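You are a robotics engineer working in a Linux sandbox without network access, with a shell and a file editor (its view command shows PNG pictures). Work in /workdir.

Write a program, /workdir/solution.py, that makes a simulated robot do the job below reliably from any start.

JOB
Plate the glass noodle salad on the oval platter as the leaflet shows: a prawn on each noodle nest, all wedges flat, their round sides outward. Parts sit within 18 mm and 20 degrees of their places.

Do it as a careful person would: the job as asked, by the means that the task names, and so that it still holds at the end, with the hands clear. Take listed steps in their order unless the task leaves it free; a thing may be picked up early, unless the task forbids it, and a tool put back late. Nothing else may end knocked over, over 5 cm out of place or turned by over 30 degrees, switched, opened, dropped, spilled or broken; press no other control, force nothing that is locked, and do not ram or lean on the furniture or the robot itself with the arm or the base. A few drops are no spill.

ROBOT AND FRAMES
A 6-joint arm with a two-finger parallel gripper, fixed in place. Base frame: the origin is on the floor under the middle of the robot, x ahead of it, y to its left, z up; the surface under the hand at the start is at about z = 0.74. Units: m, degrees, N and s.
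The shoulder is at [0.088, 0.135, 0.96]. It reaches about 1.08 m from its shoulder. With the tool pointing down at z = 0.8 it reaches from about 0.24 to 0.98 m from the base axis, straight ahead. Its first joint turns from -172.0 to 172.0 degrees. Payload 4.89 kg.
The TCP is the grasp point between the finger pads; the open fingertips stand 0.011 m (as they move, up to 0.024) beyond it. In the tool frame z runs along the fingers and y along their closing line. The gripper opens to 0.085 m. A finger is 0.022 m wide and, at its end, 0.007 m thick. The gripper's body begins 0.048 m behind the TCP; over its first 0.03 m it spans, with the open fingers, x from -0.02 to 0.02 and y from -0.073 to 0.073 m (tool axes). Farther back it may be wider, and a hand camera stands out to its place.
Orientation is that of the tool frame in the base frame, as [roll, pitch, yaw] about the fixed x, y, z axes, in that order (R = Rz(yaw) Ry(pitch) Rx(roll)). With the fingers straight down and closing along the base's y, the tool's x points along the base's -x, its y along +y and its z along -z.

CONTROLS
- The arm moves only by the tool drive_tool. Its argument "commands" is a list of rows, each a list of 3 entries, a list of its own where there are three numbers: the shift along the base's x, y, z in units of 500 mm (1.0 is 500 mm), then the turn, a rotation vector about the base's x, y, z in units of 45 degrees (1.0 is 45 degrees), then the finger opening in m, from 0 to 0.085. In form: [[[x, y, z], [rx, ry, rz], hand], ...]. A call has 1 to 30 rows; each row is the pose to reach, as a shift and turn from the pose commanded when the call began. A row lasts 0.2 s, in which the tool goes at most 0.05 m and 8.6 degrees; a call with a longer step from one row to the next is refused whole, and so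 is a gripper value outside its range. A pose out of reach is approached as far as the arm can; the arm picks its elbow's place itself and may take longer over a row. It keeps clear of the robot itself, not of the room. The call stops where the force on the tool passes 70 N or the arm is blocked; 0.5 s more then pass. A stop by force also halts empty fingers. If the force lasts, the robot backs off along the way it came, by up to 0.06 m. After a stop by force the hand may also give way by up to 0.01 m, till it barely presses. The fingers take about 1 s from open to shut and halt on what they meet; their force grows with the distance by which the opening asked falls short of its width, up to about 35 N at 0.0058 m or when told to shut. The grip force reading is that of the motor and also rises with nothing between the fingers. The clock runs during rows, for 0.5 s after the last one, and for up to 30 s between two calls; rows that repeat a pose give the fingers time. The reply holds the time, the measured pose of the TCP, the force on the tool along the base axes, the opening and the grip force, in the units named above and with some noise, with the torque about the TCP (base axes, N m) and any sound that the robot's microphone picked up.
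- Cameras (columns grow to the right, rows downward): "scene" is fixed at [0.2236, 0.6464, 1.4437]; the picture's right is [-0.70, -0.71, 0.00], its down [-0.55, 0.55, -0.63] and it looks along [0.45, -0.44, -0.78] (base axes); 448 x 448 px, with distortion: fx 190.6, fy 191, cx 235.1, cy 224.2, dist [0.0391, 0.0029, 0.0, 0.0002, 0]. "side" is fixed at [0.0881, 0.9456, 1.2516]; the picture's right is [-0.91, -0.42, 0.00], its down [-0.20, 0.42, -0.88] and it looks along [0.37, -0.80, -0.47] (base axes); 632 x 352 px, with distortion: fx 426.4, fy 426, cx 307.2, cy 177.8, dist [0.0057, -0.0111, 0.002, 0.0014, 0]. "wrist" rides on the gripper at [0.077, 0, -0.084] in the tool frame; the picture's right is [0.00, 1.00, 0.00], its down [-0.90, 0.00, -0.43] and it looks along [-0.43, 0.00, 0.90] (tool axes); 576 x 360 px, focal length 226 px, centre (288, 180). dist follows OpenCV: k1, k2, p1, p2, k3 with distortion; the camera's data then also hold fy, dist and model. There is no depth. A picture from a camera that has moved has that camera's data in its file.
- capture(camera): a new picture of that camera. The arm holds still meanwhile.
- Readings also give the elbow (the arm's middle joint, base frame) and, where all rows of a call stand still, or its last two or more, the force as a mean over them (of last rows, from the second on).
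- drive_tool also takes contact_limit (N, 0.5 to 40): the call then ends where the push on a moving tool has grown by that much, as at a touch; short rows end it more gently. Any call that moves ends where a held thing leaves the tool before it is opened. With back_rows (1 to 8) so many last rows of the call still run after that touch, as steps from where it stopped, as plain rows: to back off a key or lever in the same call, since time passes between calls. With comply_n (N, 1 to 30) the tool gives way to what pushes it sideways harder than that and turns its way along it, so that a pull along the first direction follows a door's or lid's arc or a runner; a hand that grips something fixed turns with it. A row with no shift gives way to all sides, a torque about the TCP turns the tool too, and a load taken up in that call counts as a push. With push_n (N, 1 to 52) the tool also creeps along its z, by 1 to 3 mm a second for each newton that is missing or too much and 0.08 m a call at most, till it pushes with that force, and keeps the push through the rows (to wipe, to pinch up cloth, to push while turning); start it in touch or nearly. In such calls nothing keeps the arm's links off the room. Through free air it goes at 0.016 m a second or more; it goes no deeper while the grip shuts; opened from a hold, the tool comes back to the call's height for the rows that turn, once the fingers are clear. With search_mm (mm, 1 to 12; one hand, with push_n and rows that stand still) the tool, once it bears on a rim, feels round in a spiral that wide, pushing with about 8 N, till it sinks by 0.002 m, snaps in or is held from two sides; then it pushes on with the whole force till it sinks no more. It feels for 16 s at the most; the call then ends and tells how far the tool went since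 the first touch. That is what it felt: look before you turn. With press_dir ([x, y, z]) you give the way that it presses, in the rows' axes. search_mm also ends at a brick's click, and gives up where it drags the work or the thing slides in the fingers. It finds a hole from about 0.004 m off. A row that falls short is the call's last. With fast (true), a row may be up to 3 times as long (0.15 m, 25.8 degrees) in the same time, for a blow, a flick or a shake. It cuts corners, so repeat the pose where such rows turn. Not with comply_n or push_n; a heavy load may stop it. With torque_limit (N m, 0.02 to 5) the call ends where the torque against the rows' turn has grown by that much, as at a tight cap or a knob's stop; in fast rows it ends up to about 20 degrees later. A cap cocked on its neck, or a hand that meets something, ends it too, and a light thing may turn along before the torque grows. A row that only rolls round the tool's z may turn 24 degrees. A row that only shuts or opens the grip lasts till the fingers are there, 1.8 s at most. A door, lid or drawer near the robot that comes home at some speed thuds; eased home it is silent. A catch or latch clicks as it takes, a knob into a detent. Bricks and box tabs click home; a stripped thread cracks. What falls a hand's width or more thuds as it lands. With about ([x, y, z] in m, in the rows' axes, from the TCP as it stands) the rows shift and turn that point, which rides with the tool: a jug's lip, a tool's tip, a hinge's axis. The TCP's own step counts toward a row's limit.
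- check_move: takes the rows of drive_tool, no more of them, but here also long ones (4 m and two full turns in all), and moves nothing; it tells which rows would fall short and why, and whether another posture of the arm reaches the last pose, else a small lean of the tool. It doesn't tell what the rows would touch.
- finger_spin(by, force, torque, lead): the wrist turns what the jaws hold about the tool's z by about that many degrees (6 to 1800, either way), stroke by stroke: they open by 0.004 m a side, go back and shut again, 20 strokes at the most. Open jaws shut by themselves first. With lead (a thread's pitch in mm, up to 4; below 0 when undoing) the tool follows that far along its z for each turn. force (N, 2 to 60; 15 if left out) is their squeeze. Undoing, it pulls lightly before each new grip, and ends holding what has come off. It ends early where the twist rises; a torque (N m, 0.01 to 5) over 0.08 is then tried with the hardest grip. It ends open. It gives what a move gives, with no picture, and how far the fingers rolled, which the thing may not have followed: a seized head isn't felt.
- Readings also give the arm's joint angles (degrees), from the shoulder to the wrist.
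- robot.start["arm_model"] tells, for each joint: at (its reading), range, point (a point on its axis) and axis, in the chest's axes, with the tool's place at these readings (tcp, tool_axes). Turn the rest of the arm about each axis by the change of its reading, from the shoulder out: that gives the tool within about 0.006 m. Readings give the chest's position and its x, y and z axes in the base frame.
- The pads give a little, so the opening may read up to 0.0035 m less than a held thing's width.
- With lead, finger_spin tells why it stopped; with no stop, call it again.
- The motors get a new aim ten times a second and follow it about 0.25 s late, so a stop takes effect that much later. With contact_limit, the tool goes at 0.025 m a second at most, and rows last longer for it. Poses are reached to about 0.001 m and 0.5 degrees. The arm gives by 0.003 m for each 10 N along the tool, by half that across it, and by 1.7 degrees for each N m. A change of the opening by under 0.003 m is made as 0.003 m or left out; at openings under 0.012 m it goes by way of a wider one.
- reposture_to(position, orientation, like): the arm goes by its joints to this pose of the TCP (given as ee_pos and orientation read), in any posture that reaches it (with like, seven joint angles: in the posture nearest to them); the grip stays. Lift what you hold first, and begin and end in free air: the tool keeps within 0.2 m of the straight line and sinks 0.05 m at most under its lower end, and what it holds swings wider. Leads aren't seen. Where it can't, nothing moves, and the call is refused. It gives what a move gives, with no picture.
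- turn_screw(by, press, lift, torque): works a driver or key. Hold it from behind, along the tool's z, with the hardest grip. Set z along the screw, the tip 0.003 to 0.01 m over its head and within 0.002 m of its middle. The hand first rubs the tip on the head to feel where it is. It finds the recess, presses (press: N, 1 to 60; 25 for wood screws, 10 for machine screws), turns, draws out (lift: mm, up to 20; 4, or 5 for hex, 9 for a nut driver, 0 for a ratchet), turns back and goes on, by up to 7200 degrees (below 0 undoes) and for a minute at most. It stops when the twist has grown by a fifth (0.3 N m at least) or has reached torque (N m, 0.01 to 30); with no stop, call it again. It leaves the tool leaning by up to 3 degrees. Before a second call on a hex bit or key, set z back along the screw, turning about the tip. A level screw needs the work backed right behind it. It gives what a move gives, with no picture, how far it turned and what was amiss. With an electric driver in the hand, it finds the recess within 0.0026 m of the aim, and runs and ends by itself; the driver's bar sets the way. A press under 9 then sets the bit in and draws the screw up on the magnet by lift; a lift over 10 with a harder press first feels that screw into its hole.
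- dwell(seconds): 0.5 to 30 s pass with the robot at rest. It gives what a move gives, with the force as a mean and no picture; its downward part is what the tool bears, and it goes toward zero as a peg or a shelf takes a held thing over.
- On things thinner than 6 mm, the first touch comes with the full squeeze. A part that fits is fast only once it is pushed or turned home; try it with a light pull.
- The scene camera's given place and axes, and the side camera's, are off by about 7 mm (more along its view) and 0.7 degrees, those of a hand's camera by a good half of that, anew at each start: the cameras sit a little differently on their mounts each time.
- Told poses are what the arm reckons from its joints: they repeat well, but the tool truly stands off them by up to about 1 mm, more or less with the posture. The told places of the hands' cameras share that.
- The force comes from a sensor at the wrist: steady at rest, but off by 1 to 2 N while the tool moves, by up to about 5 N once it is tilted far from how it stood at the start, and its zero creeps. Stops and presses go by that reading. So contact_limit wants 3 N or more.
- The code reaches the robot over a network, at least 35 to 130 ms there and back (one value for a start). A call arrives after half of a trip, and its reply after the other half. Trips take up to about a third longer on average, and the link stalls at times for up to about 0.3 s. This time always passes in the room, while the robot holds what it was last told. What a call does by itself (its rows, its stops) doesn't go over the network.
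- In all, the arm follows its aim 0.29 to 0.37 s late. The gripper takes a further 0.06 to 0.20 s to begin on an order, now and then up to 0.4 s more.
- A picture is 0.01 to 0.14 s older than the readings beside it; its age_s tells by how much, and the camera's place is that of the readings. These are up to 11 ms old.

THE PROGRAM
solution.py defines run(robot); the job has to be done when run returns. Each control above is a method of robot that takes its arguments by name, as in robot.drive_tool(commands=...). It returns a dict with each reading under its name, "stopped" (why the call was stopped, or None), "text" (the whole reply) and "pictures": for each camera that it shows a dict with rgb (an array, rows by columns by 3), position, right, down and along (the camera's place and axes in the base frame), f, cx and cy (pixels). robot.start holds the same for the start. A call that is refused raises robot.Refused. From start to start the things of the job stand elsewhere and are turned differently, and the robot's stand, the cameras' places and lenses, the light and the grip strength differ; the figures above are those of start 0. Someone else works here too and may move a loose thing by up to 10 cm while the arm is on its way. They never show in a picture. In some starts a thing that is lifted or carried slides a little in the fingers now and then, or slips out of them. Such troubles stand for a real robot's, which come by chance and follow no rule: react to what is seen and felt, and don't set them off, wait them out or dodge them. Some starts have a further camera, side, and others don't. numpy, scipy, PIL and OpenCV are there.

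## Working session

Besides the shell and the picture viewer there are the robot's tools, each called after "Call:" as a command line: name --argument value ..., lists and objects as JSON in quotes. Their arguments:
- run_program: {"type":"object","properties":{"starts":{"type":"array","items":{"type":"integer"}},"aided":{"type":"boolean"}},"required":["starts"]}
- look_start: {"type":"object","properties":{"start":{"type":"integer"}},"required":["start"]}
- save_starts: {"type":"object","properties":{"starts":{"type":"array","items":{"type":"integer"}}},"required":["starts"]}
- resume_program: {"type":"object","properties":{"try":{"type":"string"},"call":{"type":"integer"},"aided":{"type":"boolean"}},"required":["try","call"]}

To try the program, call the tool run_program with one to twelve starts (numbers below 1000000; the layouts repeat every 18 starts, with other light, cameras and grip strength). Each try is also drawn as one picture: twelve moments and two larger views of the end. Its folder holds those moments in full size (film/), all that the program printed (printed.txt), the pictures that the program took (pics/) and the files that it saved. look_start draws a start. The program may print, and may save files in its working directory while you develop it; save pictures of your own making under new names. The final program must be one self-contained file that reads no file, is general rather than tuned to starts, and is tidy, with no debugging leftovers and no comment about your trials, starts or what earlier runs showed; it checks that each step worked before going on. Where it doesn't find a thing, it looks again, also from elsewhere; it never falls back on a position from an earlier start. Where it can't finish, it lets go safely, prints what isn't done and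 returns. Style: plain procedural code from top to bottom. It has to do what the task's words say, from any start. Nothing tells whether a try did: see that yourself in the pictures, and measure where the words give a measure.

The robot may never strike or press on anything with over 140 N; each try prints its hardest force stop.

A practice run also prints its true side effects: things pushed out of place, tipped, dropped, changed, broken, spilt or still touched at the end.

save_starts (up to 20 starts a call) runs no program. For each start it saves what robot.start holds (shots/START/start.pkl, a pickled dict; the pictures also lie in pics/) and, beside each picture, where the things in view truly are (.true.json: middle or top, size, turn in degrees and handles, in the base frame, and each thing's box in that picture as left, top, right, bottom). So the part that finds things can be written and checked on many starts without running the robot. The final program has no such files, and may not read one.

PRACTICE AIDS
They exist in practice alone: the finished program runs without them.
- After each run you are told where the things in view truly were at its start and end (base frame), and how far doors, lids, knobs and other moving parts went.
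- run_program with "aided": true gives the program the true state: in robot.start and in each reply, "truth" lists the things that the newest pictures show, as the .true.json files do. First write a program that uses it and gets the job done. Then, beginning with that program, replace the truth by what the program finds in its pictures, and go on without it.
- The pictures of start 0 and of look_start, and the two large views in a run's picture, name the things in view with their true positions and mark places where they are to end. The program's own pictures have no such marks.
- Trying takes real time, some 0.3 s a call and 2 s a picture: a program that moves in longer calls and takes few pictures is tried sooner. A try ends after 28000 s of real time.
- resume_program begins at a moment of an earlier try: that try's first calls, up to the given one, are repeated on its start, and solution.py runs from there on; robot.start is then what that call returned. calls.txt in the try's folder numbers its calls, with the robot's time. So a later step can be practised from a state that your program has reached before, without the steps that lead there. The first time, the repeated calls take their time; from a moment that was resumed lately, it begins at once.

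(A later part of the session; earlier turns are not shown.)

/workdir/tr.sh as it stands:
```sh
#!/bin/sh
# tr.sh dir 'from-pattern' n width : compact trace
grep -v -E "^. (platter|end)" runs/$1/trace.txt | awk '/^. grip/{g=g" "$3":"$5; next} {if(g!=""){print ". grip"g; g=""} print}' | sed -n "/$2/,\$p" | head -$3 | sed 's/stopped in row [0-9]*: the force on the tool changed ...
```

```bash
cd /workdir; ./tr.sh 019_start123 "step ('bowl'" 30 210; echo; ./tr.sh 019_start117 "step ('lime'" 30 170 | grep -v -E "^. (down|grip)"; grep -E "^. end \('(lime|bowl)" runs/019_*/trace.txt | cut -c6-100; ls runs/019_start123 runs/019_start123/film
```

```text
. step ('bowl', -0.115, 0.0, 0) 1 810.4
. look32 bowl[411, -292, 752] y0 t0 s1.86
. plan bowl c1.5 width 0.0500 entry 0.0630 lean 0 rel [0.0, 0.0, 0.0205] goal [0.7078, 0.0814, 0.7586] 
. down None [0.1755, 0.5332, -0.6667] [-0.1, -0.1, 0.7]
. grip 0.047:[17.3]
. held bowl None f17.5 []
. held bowl None f17.7 []
. placed [-0.2989, 0.1203, 0.4] None [0.0, -0.1, 0.3] 17.6
. look33 bowl[707, 81, 758] y0 t0 s0.87 | prawn[653, 77, 779] y-174 t0 s1.49 err[0, 1, 0],1,t0 | onion[674, 23, 753] y-175 t0 s1.50 err[0, 0, 1],0,t0 | tomato[666, 135, 753] y5 t0 s1.62 err[1, 1, 1],-0,t0
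The bowl did not get to its place.
. look34 bowl[707, 81, 758] y0 t0 s0.89 | prawn[653, 77, 779] y-173 t0 s1.55 err[0, 1, 0],2,t0 | prawn[648, 75, 753] y-120 t0 s0.86 err[-5, -1, -26],55,t0 | onion[675, 23, 753] y-175 t0 s1.64 err[1, 0, 1],-0,t0
. look35 bowl[707, 81, 758] y0 t0 s0.89 | prawn[653, 77, 779] y-170 t0 s1.45 err[0, 1, 0],5,t0 | prawn[646, 75, 753] y-120 t0 s0.88 err[-7, -1, -26],55,t0 | onion[674, 23, 753] y-175 t0 s1.67 err[0, 0, 1],0,t0 
. look36 onion[624, 14, 753] y-176 t0 s1.49 err[0, 0, 1],-1,t0 | onion[674, 23, 753] y-176 t0 s1.62 err[0, 0, 1],-1,t0 | prawn[653, 77, 779] y-172 t0 s1.65 err[0, 1, 0],3,t0 | prawn[649, 79, 753] y-124 t0 s0.86
. look37 onion[572, 11, 753] y-175 t0 s1.76 err[1, 1, 1],0,t0 | onion[625, 15, 753] y-175 t0 s1.38 err[1, 1, 1],-0,t0 | onion[521, 10, 753] y-175 t0 s1.61 err[0, 0, 1],-0,t0
. look38 
. look39 
. look40 
. step ('bowl', -0.115, 0.0, 0) 2 879.7
Looking for another bowl.
. look41 bowl[707, 82, 758] y0 t0 s1.70 | prawn[653, 77, 779] y-132 t0 s1.24 err[0, 1, 0],43,t0 | onion[675, 24, 753] y-175 t0 s1.70 err[1, 1, 1],-0,t0 | tomato[667, 136, 753] y4 t0 s1.94 err[2, 2, 1],-1,t0
. look42 prawn[535, 67, 779] y-94 t0 s1.75 err[-1, 0, 0],1,t0 | nest[591, 74, 759] y0 t0 s0.88 err[-1, 2, 0],-0,t0 | prawn[593, 74, 779] y-137 t0 s1.57 err[0, 1, 0],-1,t0 | onion[521, 10, 753] y-175 t0 s1.71 er
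. look43 prawn[653, 77, 779] y-175 t0 s1.78 err[0, 1, 0],-0,t0 | prawn[599, 78, 753] y-77 t0 s0.71 err[6, 5, -26],59,t0 | bowl[707, 82, 758] y0 t0 s1.71 | onion[674, 24, 753] y-175 t0 s1.74 err[0, 1, 1],-0,t0 |
. look44 onion[674, 23, 753] y-175 t0 s1.69 err[0, 0, 1],0,t0 | onion[624, 14, 753] y-175 t0 s1.70 err[0, 0, 1],0,t0 | prawn[653, 77, 779] y-177 t0 s1.78 err[0, 1, 0],-2,t0 | bowl[707, 82, 758] y0 t0 s1.92 | pr
. look45 onion[571, 11, 753] y-175 t0 s1.67 err[0, 1, 1],0,t0 | onion[623, 15, 753] y-175 t0 s1.60 err[-1, 1, 1],-0,t0 | nest[591, 71, 759] y0 t0 s1.11 err[-1, -1, 0],-0,t0 | prawn[593, 74, 779] y-136 t0 s1.71 
. look46 tomato[666, 135, 753] y4 t0 s1.72 err[1, 1, 1],-1,t0 | tomato[615, 134, 753] y5 t0 s1.84 err[0, 1, 1],-0,t0 | prawn[653, 78, 779] y-180 t0 s1.68 err[0, 2, 0],-5,t0 | bowl[707, 82, 758] y0 t0 s1.87 | li
. look47 tomato[563, 130, 753] y4 t0 s1.60 err[0, 1, 1],-1,t0 | tomato[511, 122, 753] y4 t0 s1.93 err[0, 1, 1],-1,t0 | tomato[614, 134, 753] y5 t0 s1.40 err[-1, 1, 1],-0,t0 | prawn[593, 74, 779] y-129 t0 s1.52 
. look48 lime[477, 41, 753] y96 t0 s1.56 err[0, 1, 1],1,t0 | lime[473, 84, 753] y94 t0 s1.69 | onion[520, 10, 753] y-176 t0 s1.66 err[-1, 0, 1],-1,t0 | nest[534, 65, 759] y0 t0 s0.82 err[-2, -1, 0],0,t0 | prawn
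. time 921.0 real 896

. step ('lime', 0.118, 0.022, -90) 1 768.0
. look30 lime[649, 161, 757] y44 t0 s1.66 | lime[637, 91, 757] y-62 t0 s1.50 err[1, -1, 1],0,t0
. plan lime c1.3 width 0.0190 entry 0.0320 lean 0 rel [0.0004, -0.0, 0.0198] goal [0.474, 0.3219, 0.7536] 
. held lime None f1.2 []
. held lime None f0.9 []
. placed [0.2049, 0.5207, 0.9] None [0.5, -0.4, 1.2] 1.1
. look31 lime[475, 321, 750] y-133 t2 s1.60 | onion[471, 373, 753] y-45 t0 s2.00 err[1, -1, 1],0,t0 | nest[422, 345, 760] y0 t0 s0.80 err[6, -4, 1],0,t0 | prawn[417, 347,
. step ('lime', 0.118, -0.022, -90) 1 805.1
. look32 lime[637, 91, 757] y-62 t0 s1.55 err[1, -1, 1],0,t0
. plan lime c1.3 width 0.0190 entry 0.0320 lean 0 rel [0.0004, -0.0, 0.0198] goal [0.4432, 0.2905, 0.7536] 
. held lime None f1.6 true [1.2, 0.1, 0.1] y-0 t0
. held lime None f1.2 true [0.6, -0.2, 0.7] y0 t1
. placed [0.5525, 0.2963, 0.0] None [1.2, -0.4, 0.5] 1.3
. look33 lime[445, 291, 753] y-133 t0 s0.99 err[1, -1, 1],1,t0 | lime[475, 321, 753] y-136 t0 s1.63 | tomato[392, 294, 753] y136 t0 s1.80 err[1, -1, 1],-0,t0 | nest[423, 
The lime did not get to its place.
. look34 lime[445, 291, 753] y-134 t0 s1.37 err[1, -1, 1],-0,t0 | lime[475, 321, 753] y-136 t0 s1.74 | tomato[392, 294, 753] y136 t0 s1.88 err[1, -1, 1],0,t0 | prawn[417,
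. step ('bowl', -0.115, 0.0, 0) 1 849.6
. look35 bowl[536, 61, 763] y0 t0 s1.06
. plan bowl c1.3 width 0.0498 entry 0.0628 lean 0 rel [-0.0, -0.0, 0.016] goal [0.2925, 0.4695, 0.7591] 
. held bowl None f16.8 []
. held bowl None f16.7 []
. placed [0.2411, -0.0189, 0.2] None [0.6, -0.9, 1.7] 16.7
. look36 bowl[293, 469, 759] y0 t0 s1.34 | prawn[336, 429, 780] y-49 t0 s1.58 err[1, 0, 1],-5,t0 | onion[359, 468, 753] y-129 t0 s0.80 err[2, -17, 1],-85,t0 | tomato[281,
. look37 prawn[417, 347, 780] y36 t0 s1.54 err[1, -1, 1],2,t0 | prawn[377, 388, 780] y-6 t0 s1.61 err[1, -2, 1],1,t0 | tomato[392, 294, 753] y136 t0 s1.79 err[1, -1, 1],-
019_start108/trace.txt:. end ('lime', 0.118, 0.022, -90) [118.4  22.1] 2 0 1.6 1
019_start108/trace.txt:. end ('lime', 0.118, -0.022, -90) [118.9 -21.1] 1 0 1.78 1
019_start108/trace.txt:. end ('bowl', -0.115, 0.0, 0) [-1.158e+02  1.000e-01] 0 0 1.86 1
019_start111/trace.txt:. end ('lime', 0.118, 0.022, -90) [118.4  21.6] 0 0 1.58 1
019_start111/trace.txt:. end ('lime', 0.118, -0.022, -90) [118.2 -21.4] 0 0 1.57 1
019_start111/trace.txt:. end ('bowl', -0.115, 0.0, 0) [-113.8    0.9] 0 0 1.48 1
019_start112/trace.txt:. end ('lime', 0.118, 0.022, -90) [117.9  22.3] 0 0 1.79 1
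019_start112/trace.txt:. end ('lime', 0.118, -0.022, -90) [118.  -21.9] 0 0 1.61 1
019_start112/trace.txt:. end ('bowl', -0.115, 0.0, 0) [-114.4    1.3] 0 0 1.6 1
019_start114/trace.txt:. end ('lime', 0.118, 0.022, -90) [118.9  22.6] 0 0 1.67 1
019_start114/trace.txt:. end ('lime', 0.118, -0.022, -90) [118.3 -23.2] 0 0 1.35 1
019_start114/trace.txt:. end ('bowl', -0.115, 0.0, 0) [-1.149e+02  1.000e-01] 0 0 1.73 1
019_start116/trace.txt:. end ('lime', 0.118, 0.022, -90) [118.   22.9] 0 0 1.72 1
019_start116/trace.txt:. end ('lime', 0.118, -0.022, -90) [117.7 -20.6] 0 0 1.69 1
019_start116/trace.txt:. end ('bowl', -0.115, 0.0, 0) [-114.7    1.2] 0 0 1.91 1
019_start117/trace.txt:. end ('lime', 0.118, 0.022, -90) [118.7  22.5] 0 0 1.75 1
019_start117/trace.txt:. end ('lime', 0.118, -0.022, -90) [118.9 -20. ] 0 0 1.67 1
019_start117/trace.txt:. end ('bowl', -0.115, 0.0, 0) [-114.4    0.2] 0 0 1.51 1
019_start120/trace.txt:. end ('lime', 0.118, 0.022, -90) [117.8  21.9] 0 0 1.5 1
019_start120/trace.txt:. end ('lime', 0.118, -0.022, -90) [117.7 -21.2] 0 0 1.75 1
019_start120/trace.txt:. end ('bowl', -0.115, 0.0, 0) [-114.7    0.7] 0 0 1.57 2
019_start123/trace.txt:. end ('lime', 0.118, 0.022, -90) [118.5  21.9] 1 0 1.56 1
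019_start123/trace.txt:. end ('lime', 0.118, -0.022, -90) [118.6 -21.7] 0 0 1.69 1
019_start123/trace.txt:. end ('bowl', -0.115, 0.0, 0) [-113.9   -0.6] 0 0 1.71 2
019_start125/trace.txt:. end ('lime', 0.118, 0.022, -90) [118.5  21.3] 0 0 1.56 1
019_start125/trace.txt:. end ('lime', 0.118, -0.022, -90) [118.5 -21. ] -1 0 1.65 2
019_start125/trace.txt:. end ('bowl', -0.115, 0.0, 0) [-115.4    0.6] 0 0 1.66 1
runs/019_start123:
calls.txt
film
film.png
log.pkl
pics
printed.txt
solution.py
trace.txt

runs/019_start123/film:
00_0s.png
01_25s.png
02_65s.png
03_118s.png
04_165s.png
05_212s.png
06_299s.png
07_375s.png
08_515s.png
09_642s.png
10_843s.png
11_921s.png
```

View /workdir/runs/019_start123/film.png

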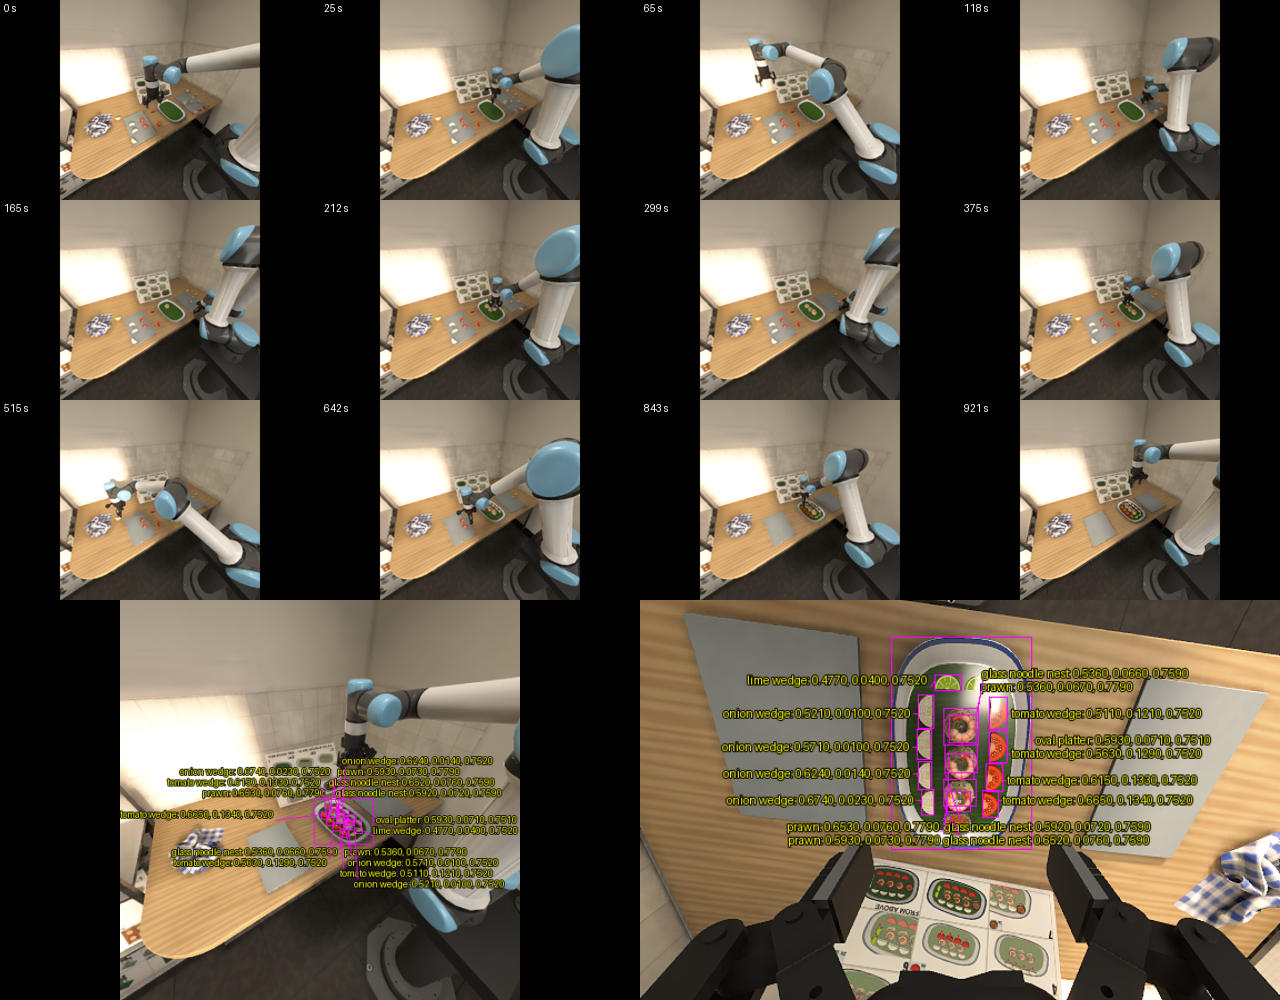

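```bash
cd /workdir && ls && cat final.sh build.sh && wc -l src/* && cat src/i_main.py
```

```text
build.sh
data
dev.py
e1.py
e2.py
e3.py
ed.py
exp
final.py
final.sh
lib0.py
o1.txt
o2.txt
off.py
pics
rl.py
runs
shots
sol.py
solution.py
src
src_v008
src_v010
src_v012
src_v014
src_v016
src_v017
src_v019
start0
t1.py
t10.py
t11.py
t12.py
t13.py
t14.py
t15.py
t16.py
t17.py
t18.py
t19.py
t2.py
t20.py
t21.py
t22.py
t23.py
t24.py
t25.py
t26.py
t27.py
t28.py
t29.py
t3.py
t30.py
t31.py
t32.py
t33.py
t34.py
t35.py
t36.py
t37.py
t38.py
t39.py
t4.py
t40.py
t41.py
t42.py
t43.py
t44.py
t45.py
t5.py
t6.py
t7.py
t8.py
t9.py
tools_mont.py
tr.sh
#!/bin/sh
# the clean program: no traces
cd /workdir; cat src/[a-i]*.py | grep -v -E '^\s*trace(_[a-z]+)?\(' > final.py; cp final.py solution.py
#!/bin/sh
cd /workdir; cat src/*.py > sol.py; cp sol.py solution.py
  120 src/a_head.py
  107 src/b_shapes.py
  138 src/c_views.py
  213 src/d_room.py
  272 src/e_parts.py
  168 src/f_arm.py
  212 src/g_survey.py
  229 src/h_grasp.py
  366 src/i_main.py
   45 src/z_trace.py
 1870 total
# ---------------------------------------------------------------- moving a part

def grip_forces(world):
    """Up to three readings of the grip force; single ones may be far off."""
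    yield world.state["grip_force"]
    for _ in range(2):
        world.state = world.robot.dwell(seconds=0.5)
        yield world.state["grip_force"]


def grip(world, part, width):
    """Close on a part by small steps until it is held just firmly enough; tells whether it is held.

    A lighter touch will do when it is felt twice, or on a wedge that is squeezed by a millimetre already.
    """
    enough, first, most = SQUEEZE[part.kind]
    force = 0.0
    for squeeze in np.arange(first, most, GRIP_STEP):
        if world.gap < width - squeeze + 0.0032:
            set_fingers(world, width - squeeze + 0.0036)
        set_fingers(world, width - squeeze)
        touch_will_do = force >= 0.55 * enough or part.kind in WEDGES and squeeze > 0.001
        force = np.median(list(grip_forces(world)))
        trace("grip", round(world.gap, 4), world.state["finger_gap"], [force])
        if force >= (0.55 * enough if touch_will_do else enough):
            return True
    return force >= 0.35


def load_of(plan):
    """Points on the held part, in the tool frame."""
    return local(plan.grasp, resting(plan.part)[1])


def lifted(world, plan, pose):
    """The tool's pose raised until it and the held part are at travelling height."""
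    return aloft(world, pose, np.r_[hand_points(world.gap), load_of(plan)])


def still_held(world, plan):
    """Whether the part is still between the fingers, by the grip force or, as that may be faint, by sight."""
    if any(force > 0.35 for force in grip_forces(world)):
        trace_held(world, plan, None)
        return True
    kind, views = plan.part.kind, [look(world)]
    frame = carried_along(make_pose(0 * UP, np.eye(3)), plan.grasp, tool_pose(world))
    R, spread = frame.R @ plan.part.stance, [0.0015, 0.0015, 0.001] + 3 * [0 if kind in ROUND else 2]
    seen = refine(views, outline_of(kind, R), make_pose(frame.p, R), spread)
    trace_held(world, plan, shape_fit(views, kind, seen))
    return shape_fit(views, kind, seen) > 1


def persist(motion):
    """Make a motion, and take it up again after a stop that was not a touch; tells whether it got to its end."""
    return any(motion() for _ in range(3))


def withdraw(world, gap):
    """Open the fingers and draw them up to travelling height."""
    if world.gap < gap:
        set_fingers(world, gap)
    here = tool_pose(world)
    clear = shifted(here, 0.025 * away_from(here))
    top = aloft(world, clear, hand_points(gap))
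    if not drive(world, through(world, [here, clear, top], 0.012)):
        move(world, top, 0.012)


def reach_down(world, pose, gap):
    """Bring the fingers, opened to a gap, to just above a pose; tells whether they got there."""
    set_fingers(world, gap)
    entry = shifted(pose, 0.025 * away_from(pose))
    return travel(world, aloft(world, entry, hand_points(gap))) and feel_to(world, entry) < 0.004


def pick_up(world, plan):
    """Grip a part and lift it to travelling height; tells whether it came along.

    Where the fingertips have little room under them, they feel for the surface and stay just clear of it.
    """
    part = plan.part
    if reach_down(world, plan.pick, plan.entry_gap):
        feel_to(world, shifted(plan.pick, -0.0025 * plan.snug * UP))
        if plan.snug or world.state["stopped"]:
            move(world, shifted(tool_pose(world), 0.0013 * UP))
    rise = tool_pose(world).p[2] - plan.pick.p[2]
    trace("down", world.state["stopped"], (tool_pose(world).p - plan.pick.p) * 1e3, world.state["force"])
    if np.linalg.norm(tool_pose(world).p - plan.pick.p) > 0.005 or not grip(world, part, plan.grasp.width):
        withdraw(world, plan.entry_gap)
        return False
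    plan.grasp.p = plan.grasp.p + rise * resting(part)[0].R[2]
    world.held = plan
    top = lifted(world, plan, tool_pose(world))
    if persist(lambda: move(world, top, 0.012)) and still_held(world, plan):
        world.parts = all_but(world, part)
        return True
    give_up_hold(world)
    return False


def carry(world, plan, step):
    """Take the held part over its goal, and on to a new one if the platter has moved; tells whether it got there."""
    pace = (0.015, 4.0) if plan.part.kind == "bowl" else (0.03, 7.0)
    for _ in range(3):
        over = lifted(world, plan, tool_at(plan.goal, plan.grasp))
        if not (persist(lambda: travel(world, over, load_of(plan), *pace)) and still_held(world, plan)):
            return False
        if not (on_platter(world, plan.goal) and follow_platter(world)):
            return True
        release = (release_at(world, plan.part, plan.grasp, final_goals(world, plan.part, step))
                   or release_at(world, plan.part, plan.grasp, staging_goals(world, plan.part)))
        if release is None:
            return False
        plan.goal, plan.exit_gap = release
    return False


def put_down(world, pose, gap):
    """Lower the held part until the tool is at the pose or meets something, and let go."""
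    persist(lambda: feel_to(world, pose) < 0.002 or "force" in (world.state["stopped"] or ""))
    trace("placed", (tool_pose(world).p - pose.p) * 1e3, world.state["stopped"], world.state["force"], world.state["grip_force"])
    withdraw(world, gap)
    world.held = None


def give_up_hold(world):
    """Set down right here whatever may still be between the fingers."""
    if world.held is not None:
        here = tool_pose(world)
        points = posed(here, np.r_[hand_points(world.gap), load_of(world.held)])
        floor = np.maximum(support(world, points), parts_height(world.parts, points, 0.002))
        put_down(world, shifted(here, (0.001 - (points[:, 2] - floor).min()) * UP), world.gap + 0.005)


def weight_on_tool(world):
    world.state = world.robot.dwell(seconds=0.5)
    return world.state["force"][2]


def drag(world, part):
    """Set the shut fingers lightly on a part and draw it to where there is more room; tells whether there is any."""
    stroke = plan_drag(world, part)
    trace("drag", *(stroke and [stroke[0].p, stroke[1]] or ["none"]))
    if stroke is None:
        return False
    pose, shift = stroke
    if reach_down(world, pose, 0.0) and feel_to(world, shifted(pose, 0.008 * UP)) < 0.002:
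        unloaded = weight_on_tool(world)
        for _ in range(26):
            move(world, shifted(tool_pose(world), -0.0005 * UP))
            trace("press", (tool_pose(world).p - pose.p)[2] * 1e3, weight_on_tool(world) - unloaded)
            if weight_on_tool(world) > unloaded + 1.5:
                move(world, shifted(tool_pose(world), shift), 0.003)
                trace("dragged", (tool_pose(world).p - pose.p) * 1e3, world.state["force"], unloaded)
                break
    withdraw(world, 0.0)
    inspect(world, part.p + shift / 2)
    hunt(world, part.kind, [part.p], 0.09)
    return True


def can_shift(world, part):
    return bool(choose_plan(world, part, None) or plan_drag(world, part))


def choose_plan(world, part, step):
    """A move straight to the step's place, or one that rights a tumbled part; else one to a free spot."""
    goals = final_goals(world, part, step) if is_upright(part) else staging_goals(world, part, righting=True)
    plan = plan_move(world, part, goals)
    for roll in (0, 7, -7, 14, -14):
        plan = plan or plan_move(world, part, staging_goals(world, part), roll)
    return plan


def known(world, kind, point, radius):
    return [part for part in world.parts if part.kind == kind and apart(part.p, point) < radius]


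def deliver(world, plan, step):
    """Carry the held part to its goal and set it down; tells whether it is then seen there."""
    if not carry(world, plan, step):
        give_up_hold(world)
        return False
    part, goal = plan.part, plan.goal
    put_down(world, tool_at(goal, plan.grasp), plan.exit_gap)
    world.staged = [] if on_platter(world, goal) else world.staged[-5:] + [goal.p]
    world.parts.append(make_part(part.kind, make_pose(goal.p, goal.R @ part.stance), 0.0))
    inspect(world, goal.p)
    return bool(known(world, part.kind, goal.p, 0.03))


def look_back(world, part):
    """Look along the way by which a part was carried until it turns up."""
    end = at_height(tool_pose(world).p, part.p[2])
    hunt(world, part.kind, np.linspace(end, part.p, int(apart(part.p, end) / 0.1) + 2), 0.09)


def transfer(world, part, step):
    """Look at a part from near by, and move it toward the place of the step or, with no step, aside."""
    plan = choose_plan(world, part, step)
    inspect(world, part.p, liked=plan and plan.pick.R)
    seen = known(world, part.kind, part.p, 0.015)
    if not seen:
        print(f"The {part.kind} is not where it seemed to be.")
        hunt(world, part.kind, [part.p], 0.2)
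        hunt(world, part.kind, [part.p], 0.09)
        return
    part = seen[0]
    if step and (is_done(world, step) or not is_spare(world, part, step)):
        return
    plan = choose_plan(world, part, step)
    trace_plan(part, plan)
    if plan is None:
        world.failed.clear()
        if not drag(world, part):
            world.stuck.append(part)
    elif not pick_up(world, plan):
        print(f"The {part.kind} did not come up.")
        world.failed.append(plan.pick)
        inspect(world, part.p)
        hunt(world, part.kind, [part.p], 0.09)
    elif not deliver(world, plan, step):
        print(f"The {part.kind} did not get to its place.")
        world.failed.append(plan.pick)
        look_back(world, part)


# ---------------------------------------------------------------- the job

# How far a part may be off its place, in units of 8 mm and 10 degrees: when just set, later on, and at the most.
STRICT, FAIR, LENIENT = 1.0, 1.35, 1.6
MOST_TRIES = 12


def fits(world, part, step, slack):
    """Whether a part lies as a step of the recipe asks."""
    place = place_of(world, step)
    turned = 0 if part.kind in ROUND else abs(wrap(heading(part.R[:, 0]) - heading(place.R[:, 0])))
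    return (part.kind == step[0] and apart(part.p, place.p) < 0.008 * slack and abs(part.p[2] - place.p[2]) < 0.007
            and turned < 10 * slack and is_upright(part) and tilt_of(part.R) < 11 * slack)


def is_done(world, step):
    """Whether a step is seen to be done; less is asked of it once it has been tried a few times."""
    slack = world.slack if world.tries[step] < 3 else LENIENT
    return any(part.sure > 0 and fits(world, part, step, slack) for part in world.parts)


def is_due(world, step):
    """Whether a step is still to be tried; a prawn waits for its nest."""
    ready = step[0] != "prawn" or is_done(world, ("nest", *step[1:3], 0))
    return ready and world.tries[step] < MOST_TRIES and not is_done(world, step)


def is_spare(world, part, step):
    """Whether a part has no place of its own on the platter, unless that of the step."""
    return not any(fits(world, part, other, LENIENT) for other in RECIPE if other != step)


def was_stuck(world, part):
    return any(apart(part.p, old.p) < 0.01 for old in world.stuck)


def spare_parts(world, step):
    """The parts that are free for a step, the nearest first and those that could not be gripped last."""
    spare = [part for part in world.parts if part.kind == step[0] and is_spare(world, part, step)]
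    place = place_of(world, step)
    return sorted(spare, key=lambda part: apart(part.p, place.p) + was_stuck(world, part))


def search(world, step):
    """Look for a missing part: on the platter, over the whole table, at doubtful sightings, and from lower down."""
    kind = step[0]
    print(f"Looking for another {kind}.")
    hunt(world, kind, [place_of(world, step).p], 0.09, turn(UP, 90) @ tool_pose(world).R)
    if spare_parts(world, step):
        return
    hints = [part.p for part in take_stock(world, sweep(world)) if part.kind == kind]
    hunt(world, kind, hints[:4], 0.065)
    hunt(world, kind, posed(world.platter, grid([-0.1, 0.0, 0.1], [-0.04, 0.04], [0.015])), 0.09)
    spots = posed(world.table, grid(np.arange(world.near + 0.08, 0.45, 0.14), np.arange(-0.5, 0.6, 0.2), [0.015]))
    for spot in spots[np.hypot(spots[:, 0], spots[:, 1]) < 1.05]:
        hunt(world, kind, [spot], 0.15, turn(UP, heading(spot)) @ DOWN)


def is_blocked(world, part, step):
    """Whether the step's place lacks room for the part or for the fingers round it."""
    goals = final_goals(world, part, step)
    return is_upright(part) and not any(release_at(world, part, grasp, goals) for grasp in grasps(world, part, 0)[:40])


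def neighbours(world, point, part):
    """The other parts round a point that nothing lies on: the near ones first, and strays before plated ones."""
    near = [other for other in world.parts
            if other is not part and apart(other.p, point) < 0.065 and not is_covered(other, world.parts)]
    return sorted(near, key=lambda other: apart(other.p, point) - 0.04 * is_spare(world, other, None))


def next_to_move(world, part, step):
    """The part itself or what has to go first: a part that blocks its place, or a neighbour of one that is stuck."""
    if is_blocked(world, part, step):
        part = next(iter(neighbours(world, place_of(world, step).p, part)), part)
    if was_stuck(world, part) and not can_shift(world, part):
        part = next((other for other in neighbours(world, part.p, part) if can_shift(world, other)), part)
    return part


def attempt(world, step):
    """One try at a step of the recipe."""
    world.tries[step] += 1
    trace("step", step, world.tries[step], world.state["time"])
    if any(is_blocked(world, part, step) for part in spare_parts(world, step)[:1]):
        inspect(world, place_of(world, step).p)
    if not spare_parts(world, step):
        search(world, step)
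    spare = spare_parts(world, step)
    if not spare:
        world.tries[step] += MOST_TRIES // 2
    elif not is_done(world, step):
        part = next_to_move(world, spare[0], step)
        transfer(world, part, step if part is spare[0] else None)


def look_over(world):
    """Make sure of every step by new pictures; a nest under its prawn is vouched for by that prawn."""
    for part in world.parts:
        if on_platter(world, part) and not is_covered(part, world.parts):
            part.sure = 0.0
    for step in RECIPE:
        if not is_done(world, step):
            inspect(world, place_of(world, step).p, 0.075, turn(UP, heading(world.platter.p)) @ DOWN)


def plate(world):
    """Work through the recipe and look the platter over, again while something is amiss."""
    for _ in range(5):
        for step in RECIPE:
            while is_due(world, step):
                attempt(world, step)
        world.slack = FAIR
        look_over(world)
        if not any(is_due(world, step) for step in RECIPE):
            return


def run(robot):
    world = SimpleNamespace(
        robot=robot, state=robot.start, gap=OPEN, held=None,
        shoulder=np.array(robot.start["chest position"]) + [0.06, 0, 0], leaflet=None, cloth=None, boards=[],
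        parts=[], slack=STRICT, failed=[], stuck=[], staged=[], tries=dict.fromkeys(RECIPE, 0))
    trace_start(world)
    try:
        if survey(world):
            trace_world(world)
            plate(world)
            middle = world.platter.p
            travel(world, camera_over(middle * [0.8, 0.8, 1], world.table.p[2] + HIGH, heading(middle)))
            trace_end(world)
        else:
            print("The platter was not found.")
    except robot.Refused as refusal:
        print(f"The robot refused a call: {refusal}")
        give_up_hold(world)
    for step in RECIPE:
        if not is_done(world, step):
            print(f"Not done: the {step[0]} at x = {step[1]} m, y = {step[2]} m on the platter.")
```

```bash
cd /workdir && cat src/a_head.py src/b_shapes.py src/c_views.py
```

```text
"""Plate the glass noodle salad on the oval platter as the leaflet shows it.

The hand camera is calibrated on the platter's leaf, the table is mapped, and then each part is looked at from
near by, gripped gently, set on its place and checked there. Lengths are in metres, angles in degrees.
"""
from types import SimpleNamespace

import cv2
import numpy as np
from scipy import ndimage
from scipy.interpolate import CubicSpline
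from scipy.optimize import least_squares, linprog
from scipy.spatial.transform import Rotation

# The leaflet's steps in their order: kind, place on the platter (x to the right, y to the far side) and turn.
# A wedge's own y points to its round side, a prawn's own x to the gap between its head and its tail.
RECIPE = [
    ("nest", -0.058, 0.0, 0), ("nest", 0.0, 0.0, 0), ("nest", 0.058, 0.0, 0),
    ("prawn", 0.058, 0.0, 80), ("prawn", 0.0, 0.0, 40), ("prawn", -0.058, 0.0, 0),
    ("onion", -0.078, 0.056, 0), ("onion", -0.026, 0.060, 0), ("onion", 0.026, 0.060, 0), ("onion", 0.078, 0.056, 0),
    ("tomato", -0.078, -0.056, 180), ("tomato", -0.026, -0.060, 180),
    ("tomato", 0.026, -0.060, 180), ("tomato", 0.078, -0.056, 180),
    ("lime", 0.118, 0.022, -90), ("lime", 0.118, -0.022, -90),
    ("bowl", -0.115, 0.0, 0),
]
SIZE = {
    "nest": (0.052, 0.052, 0.026), "prawn": (0.039, 0.039, 0.013), "onion": (0.046, 0.021, 0.013),
    "tomato": (0.046, 0.025, 0.013), "lime": (0.038, 0.019, 0.013), "bowl": (0.050, 0.050, 0.024),
}
WEDGES = ("onion", "tomato", "lime")
ROUND = ("nest", "bowl")
LEAF = (0.142, 0.0885)
RIM = 1.22  # the platter's outer edge, in sizes of the leaf
LEAF_HEIGHT = 0.006
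RIM_HEIGHT = 0.022
LEAFLET = (0.42, 0.30)
LEAFLET_LEAN = 30
BOARD_HEIGHT = 0.010
LEVEL = np.cos(np.radians(45))  # a part whose own z rises less than this has tumbled
UP = np.array([0.0, 0.0, 1.0])
DOWN = np.diag([-1.0, 1.0, -1.0])


# ---------------------------------------------------------------- geometry

def turn(axis, angle):
    return Rotation.from_rotvec(np.multiply.outer(angle, unit(np.asarray(axis, float))), degrees=True).as_matrix()


def unit(v):
    return v / (np.linalg.norm(v, axis=-1, keepdims=True) + 1e-12)


def heading(v):
    return np.degrees(np.arctan2(v[1], v[0]))


def wrap(angle):
    return (angle + 180) % 360 - 180


def at_height(xy, z):
    xy = np.asarray(xy, float)[..., :2]
    return np.concatenate([xy, np.broadcast_to(z, xy.shape[:-1])[..., None]], -1)


def grid(*axes):
    return np.stack(np.meshgrid(*axes, indexing="ij"), -1).reshape(-1, len(axes))


def ring(radius, z, count=36):
    t = np.linspace(0, 2 * np.pi, count + 1)
    return at_height(np.c_[radius * np.cos(t), radius * np.sin(t)], z)


def oval_size(points):
    """For points in the platter's frame, the size of the rounded oblong through them: 1 on the leaf's edge."""
    return (np.abs(points[..., :2] / LEAF) ** 2.97).sum(-1) ** (1 / 2.97)


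def oval(size, count=120):
    rays = ring(1.0, 0.0, count)[:-1]
    return rays * size / oval_size(rays)[:, None]


def posed(pose, points):
    """Points given in the frame of a pose (p, R), in the base frame."""
    return np.asarray(points) @ pose.R.T + pose.p


def local(pose, points):
    return (points - pose.p) @ pose.R


def apart(a, b):
    return float(np.linalg.norm(a[:2] - b[:2]))


def tilt_of(R):
    """How far a frame's z is from the vertical, up or down."""
    return float(np.degrees(np.arccos(min(abs(R[2, 2]), 1.0))))


def angle_between(a, b):
    return float(np.degrees(Rotation.from_matrix(a @ b.T).magnitude()))


def shifted(pose, shift):
    return make_pose(pose.p + shift, pose.R)


def carried_along(pose, old, new):
    """Where a pose ends up if it rides on a frame that goes from old to new."""
    return make_pose(posed(new, local(old, pose.p)), new.R @ old.R.T @ pose.R)


def make_pose(p, R, **more):
    return SimpleNamespace(p=np.asarray(p, float), R=np.asarray(R, float), **more)


# ---------------------------------------------------------------- shapes of the parts

NEST_PROFILE = [(0.024, -0.013), (0.026, -0.002), (0.0245, 0.005), (0.0205, 0.013)]  # radius and height


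def curve(points, thickness=0.0, faces=(0.0, 0.0), weight=1.0):
    """Rows of an outline model: point, tangent, two adjoining face normals (None: outward), tube radius and weight."""
    middle, tangent = (points[1:] + points[:-1]) / 2, unit(np.diff(points, axis=0))
    normals = [np.broadcast_to(np.cross(tangent, UP) if face is None else face, middle.shape) for face in faces]
    return np.c_[middle, tangent, *normals, np.broadcast_to(thickness, len(middle)), np.full(len(middle), weight)]


def wedge_rim(kind, z, inset=0.0):
    length, width, _ = SIZE[kind]
    t = np.linspace(0, np.pi, 27)
    arc = np.c_[(length / 2 - inset) * np.cos(t), (width - inset) * np.sin(t) - width / 2]
    return at_height(np.r_[arc, np.linspace(arc[-1], arc[0], 21)[1:]], z)


def prawn_spine():
    """Centre line of a prawn from head to tail, and its half thickness there."""
    knots = np.array([(9.5, 8.5, 6.6), (-0.8, 13.6, 6.9), (-10.8, 9.5, 6.4), (-14.8, -0.8, 5.8),
                      (-10.5, -10.8, 4.6), (0.0, -15.7, 3.6), (7.0, -14.2, 3.2), (12.7, -10.2, 3.9)]) / 1000
    along = np.r_[0, np.cumsum(np.linalg.norm(np.diff(knots[:, :2], axis=0), axis=1))]
    smooth = CubicSpline(along, knots)(np.linspace(0, along[-1], 31))
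    return at_height(smooth, 0.0), smooth[:, 2]


def outline_model(kind, tumbled):
    """The edges by which a part is recognised; while it lies flat, those on its underside count for little."""
    length, width, height = SIZE[kind]
    top = height / 2
    if kind == "nest" and tumbled:
        radii, levels = np.array(NEST_PROFILE).T
        axis = np.linspace(-top * UP, top * UP, 9)
        side = np.interp((axis[1:, 2] + axis[:-1, 2]) / 2, levels, radii)
        return np.concatenate([
            curve(ring(radii[0], -top), faces=(-UP, None)), curve(ring(radii[-1], top), faces=(UP, None)),
            curve(ring(0.022, -top), faces=(-UP, -UP)), curve(ring(0.012, top), faces=(UP, UP)),
            curve(ring(length / 2, 0.0), faces=(None, None), weight=0.5),
            curve(axis, side), curve(axis[::-1], side[::-1])])
    if kind == "nest":
        strands = [curve(ring(r, z, 24)) for r, z in ((0.008, top), (0.012, top), (0.016, top - 0.001))]
        return np.concatenate(strands + [curve(ring(0.015, 0.0), 0.0105, weight=2.0)])
    if kind == "bowl":
        rim = [curve(ring(radius, top - 0.0007)) for radius in (0.0221, 0.0255)]
        return np.concatenate(rim + [curve(ring(0.0233, 0.003), weight=0.5)])
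    if kind == "prawn":
        spine, thickness = prawn_spine()
        ends = np.array([((15.5, 4.5), (9.0, 2.9)), ((9.0, 2.9), (3.5, 5.0)), ((9.8, -7.2), (15.6, -13.2))]) / 1000
        return np.concatenate([curve(spine, thickness[1:]), curve(spine[::-2], thickness[-2::-2])]
                              + [curve(at_height(np.linspace(*end, 4), 0.0), weight=2.0) for end in ends])
    inset = 0.0008 if kind == "lime" else 0.0
    minor = 1.0 if tumbled else 0.15
    edges = [curve(wedge_rim(kind, top, inset), faces=(UP, None)),
             curve(wedge_rim(kind, -top), faces=(-UP, None), weight=minor)]
    for side in (-1, 1):
        axis = np.linspace([0, -width / 2, side * top], [0, -width / 2, -side * top], 9)
        edges.append(curve(axis + [side * length / 2, 0, 0], faces=([0, -1, 0], [side, 0, 0]),
                           weight=minor if tumbled else 0.1))
        if tumbled:
            edges.append(curve(axis, length / 2, faces=2 * [[-side, 0.12, 0]]))
    return np.concatenate(edges)


def inner_points(kind):
    """Points at which a part shows its own colour."""
    top = SIZE[kind][2] / 2
    if kind == "prawn":
        spine, thickness = prawn_spine()
        return np.concatenate([(spine + side * thickness[:, None] * unit(spine))[:-4] for side in (-0.6, 0, 0.6)])
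    if kind in ROUND:
        return np.r_[ring(0.007, top - 0.004, 12), ring(0.014, top - 0.004, 20)]
    return np.r_[wedge_rim(kind, top)[::2] * [0.7, 0.7, 0.8], wedge_rim(kind, top)[::4] * [0.35, 0.35, 0.8]]


def body_points(kind):
    """Points that span a part's body."""
    length, _, height = SIZE[kind]
    top = height / 2
    if kind == "prawn":
        spine, thickness = prawn_spine()
        ways = [unit(spine), UP, -UP]
        return np.concatenate([spine + thickness[:, None] * way for way in ways])
    if kind == "nest":
        return np.concatenate([ring(radius, z) for radius, z in NEST_PROFILE])
    if kind == "bowl":
        return np.r_[ring(length / 2, top), ring(length / 2 - 0.002, -top)]
    return np.r_[wedge_rim(kind, top), wedge_rim(kind, -top)]


def sole_points(kind):
    """Points on which a part rests when it lies flat, seen from above."""
    rim = prawn_spine()[0] * 1.1 if kind == "prawn" else ring(0.021, 0.0) if kind in ROUND else wedge_rim(kind, 0.0)
    return np.r_[rim, rim / 2]


BODY = {kind: body_points(kind) for kind in SIZE}
OUTLINE = {(kind, tumbled): outline_model(kind, tumbled) for kind in SIZE for tumbled in (False, True)}
INNER = {kind: inner_points(kind) for kind in SIZE}
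SOLE = {kind: sole_points(kind) for kind in SIZE}


def outline_of(kind, R):
    return OUTLINE[kind, R[2, 2] < LEVEL]


# ---------------------------------------------------------------- pictures

def make_view(picture, mount=np.zeros(6)):
    """A picture with its camera; mount is the camera's shift and turn from where it is said to be."""
    axes = np.array([picture["right"], picture["down"], picture["along"]], float)
    return SimpleNamespace(
        picture=picture, at=np.array(picture["position"]) + mount[:3] @ axes,
        axes=Rotation.from_rotvec(mount[3:]).as_matrix() @ axes,
        focal=np.array([picture["f"], picture.get("fy", picture["f"])]),
        centre=np.array([picture["cx"], picture["cy"]]) - 0.5, dist=picture.get("dist"))


def project(view, points):
    rays = (points - view.at) @ view.axes.T
    xy = rays[..., :2] / np.maximum(rays[..., 2:], 1e-3)
    if view.dist is not None:
        k1, k2, p1, p2, k3 = view.dist
        r2 = np.minimum((xy ** 2).sum(-1, keepdims=True), 5)
        xy = xy * (1 + r2 * (k1 + r2 * (k2 + r2 * k3)) + 2 * (xy @ [[p2], [p1]])) + r2 * [p2, p1]
    return xy * view.focal + view.centre


def sample(image, pixels):
    table = np.clip(pixels, -9, 9999).astype(np.float32).reshape(-1, pixels.shape[-2], 2)
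    values = [cv2.remap(image, table[k:k + 30000], None, cv2.INTER_LINEAR) for k in range(0, len(table), 30000)]
    return np.concatenate(values).reshape(pixels.shape[:-1] + image.shape[2:])


def log_colour(rgb):
    """Brightness, redness and yellowness, as logarithms of green, red over green and green over blue."""
    red, green, blue = np.moveaxis(np.log(np.asarray(rgb, np.float32) + 4), -1, 0)
    return np.stack([green, red - green, green - blue], -1)


def hue_of(colour):
    return np.degrees(np.arctan2(colour[..., 2], colour[..., 1])), np.hypot(colour[..., 1], colour[..., 2])


def within(value, low, high, soft):
    return np.clip(np.minimum(value - low, high - value) / soft + 1, 0, 1)


def clear_of_fingers(xy):
    """Whether rays of the hand camera (right and down over along) pass the open fingers."""
    across, down = np.abs(xy[..., 0]), xy[..., 1]
    return (down < 0.10) | ((across < 0.24) & (down < 0.58)) | ((across > 0.70) & (down < 0.36))


def develop(view, white):
    """Add to a view of the hand camera its colours, the part free of the fingers, and its edges.

    An edge is kept as a vector of twice its normal's angle, so that its two sides count alike.
    """
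    rgb = view.picture["rgb"].astype(np.float32)
    view.colour = log_colour(rgb) - np.float32(white)
    rays = (np.moveaxis(np.mgrid[:rgb.shape[0], :rgb.shape[1]][::-1], 0, -1) - view.centre) / view.focal
    view.free = clear_of_fingers(rays).astype(np.float32)
    smooth, level = cv2.GaussianBlur(rgb, (0, 0), 0.6), cv2.GaussianBlur(rgb, (0, 0), 4) + 6
    channels = np.float32([[0, 1, 0], [1.8, -1.8, 0], [0, 1.3, -1.3]])
    gx, gy = (cv2.transform(cv2.Scharr(smooth, -1, *order) / 32 / level, channels) for order in ((1, 0), (0, 1)))
    energy = (gx * gx + gy * gy).sum(-1)
    direction = np.dstack([(gx * gx - gy * gy).sum(-1), 2 * (gx * gy).sum(-1)]) * view.free[..., None]
    floor = max(0.025 ** 2, 3 * float(np.median(energy)))
    view.sharp = direction / (cv2.dilate(energy, np.ones((3, 3))) + floor)[..., None]
    view.broad = direction / (energy + floor)[..., None]
    return view


def outline_in(view, model, p, R):
    """Pixels, doubled normals and weights of a model's outline in a view, for many poses at once."""
    eye = np.einsum("nji,nj->ni", R, view.at - p)[:, None]
    sight = eye - model[:, :3]
    facing = np.maximum((sight * model[:, 6:9]).sum(-1), (sight * model[:, 9:12]).sum(-1)) >= 0
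    points = model[:, :3] + model[:, 12:13] * unit(np.cross(model[:, 3:6], sight))
    axes = R.transpose(0, 2, 1)
    pixels = project(view, points @ axes + p[:, None])
    step = unit(project(view, (points + 1e-4 * model[:, 3:6]) @ axes + p[:, None]) - pixels)
    normals = np.stack([step[..., 1] ** 2 - step[..., 0] ** 2, -2 * step[..., 0] * step[..., 1]], -1)
    weights = facing * model[:, 13]
    return pixels, normals * (weights / weights.sum(-1, keepdims=True))[..., None]


def outline_score(views, model, p, R):
    total = 0.0
    for view in views:
        pixels, normals = outline_in(view, model, p, R)
        total = total + (sample(view.sharp, pixels) * normals).sum((1, 2))
    return total / len(views)


def climb(score, spread, rounds=9, count=90):
    """The offsets from zero, of about the given spread, at which a score of many offsets is highest."""
    random = np.random.default_rng(0)
    best, cover = np.zeros(len(spread)), np.eye(len(spread))
    for _ in range(rounds):
        tries = best + random.standard_normal((count, len(spread))) @ np.linalg.cholesky(cover).T
        tries[0] = best
        good = tries[np.argsort(-score(tries * spread))[:count // 7]]
        cover = 0.3 * cover + 0.7 * (good - best).T @ (good - best) / len(good)
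        best = good.mean(0)
    return best * spread


def refine(views, model, pose, spread, rounds=9):
    """Fit a pose to the edges in the views; spread bounds the search in x, y, z and the turns about them."""
    def moved(offsets):
        return pose.p + offsets[:, :3], Rotation.from_rotvec(offsets[:, 3:], degrees=True).as_matrix() @ pose.R

    p, R = moved(climb(lambda d: outline_score(views, model, *moved(d)), np.array(spread, float), rounds)[None])
    return make_pose(p[0], R[0], score=float(outline_score(views, model, p, R)[0]))


def mosaic(views, points, feature, power=6):
    """A feature of the views at points in space, mostly from the nearest view, and the distance of that view."""
    total, weights, nearest = 0.0, 1e-9, np.inf
    for view in views:
        pixels = project(view, points)
        distance = np.where(sample(view.free, pixels) > 0.99, np.linalg.norm(points - view.at, axis=-1), np.inf)
        weight = (0.4 / distance)[..., None] ** power
        total = total + weight * feature(view, pixels).reshape(points.shape[:-1] + (-1,))
        weights, nearest = weights + weight, np.minimum(nearest, distance)
    return (total / weights).astype(np.float32), nearest


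def colour_at(view, pixels):
    return sample(view.colour, pixels)


def sheet(pose, xs, ys):
    """A raster of points in the xy plane of a pose."""
    return posed(pose, at_height(grid(xs, ys), 0.0)).reshape(len(xs), len(ys), 3)


def morph(image, operation, cells):
    disc = cv2.getStructuringElement(cv2.MORPH_ELLIPSE, (cells, cells))
    return cv2.morphologyEx(image.astype(np.float32), operation, disc)
```

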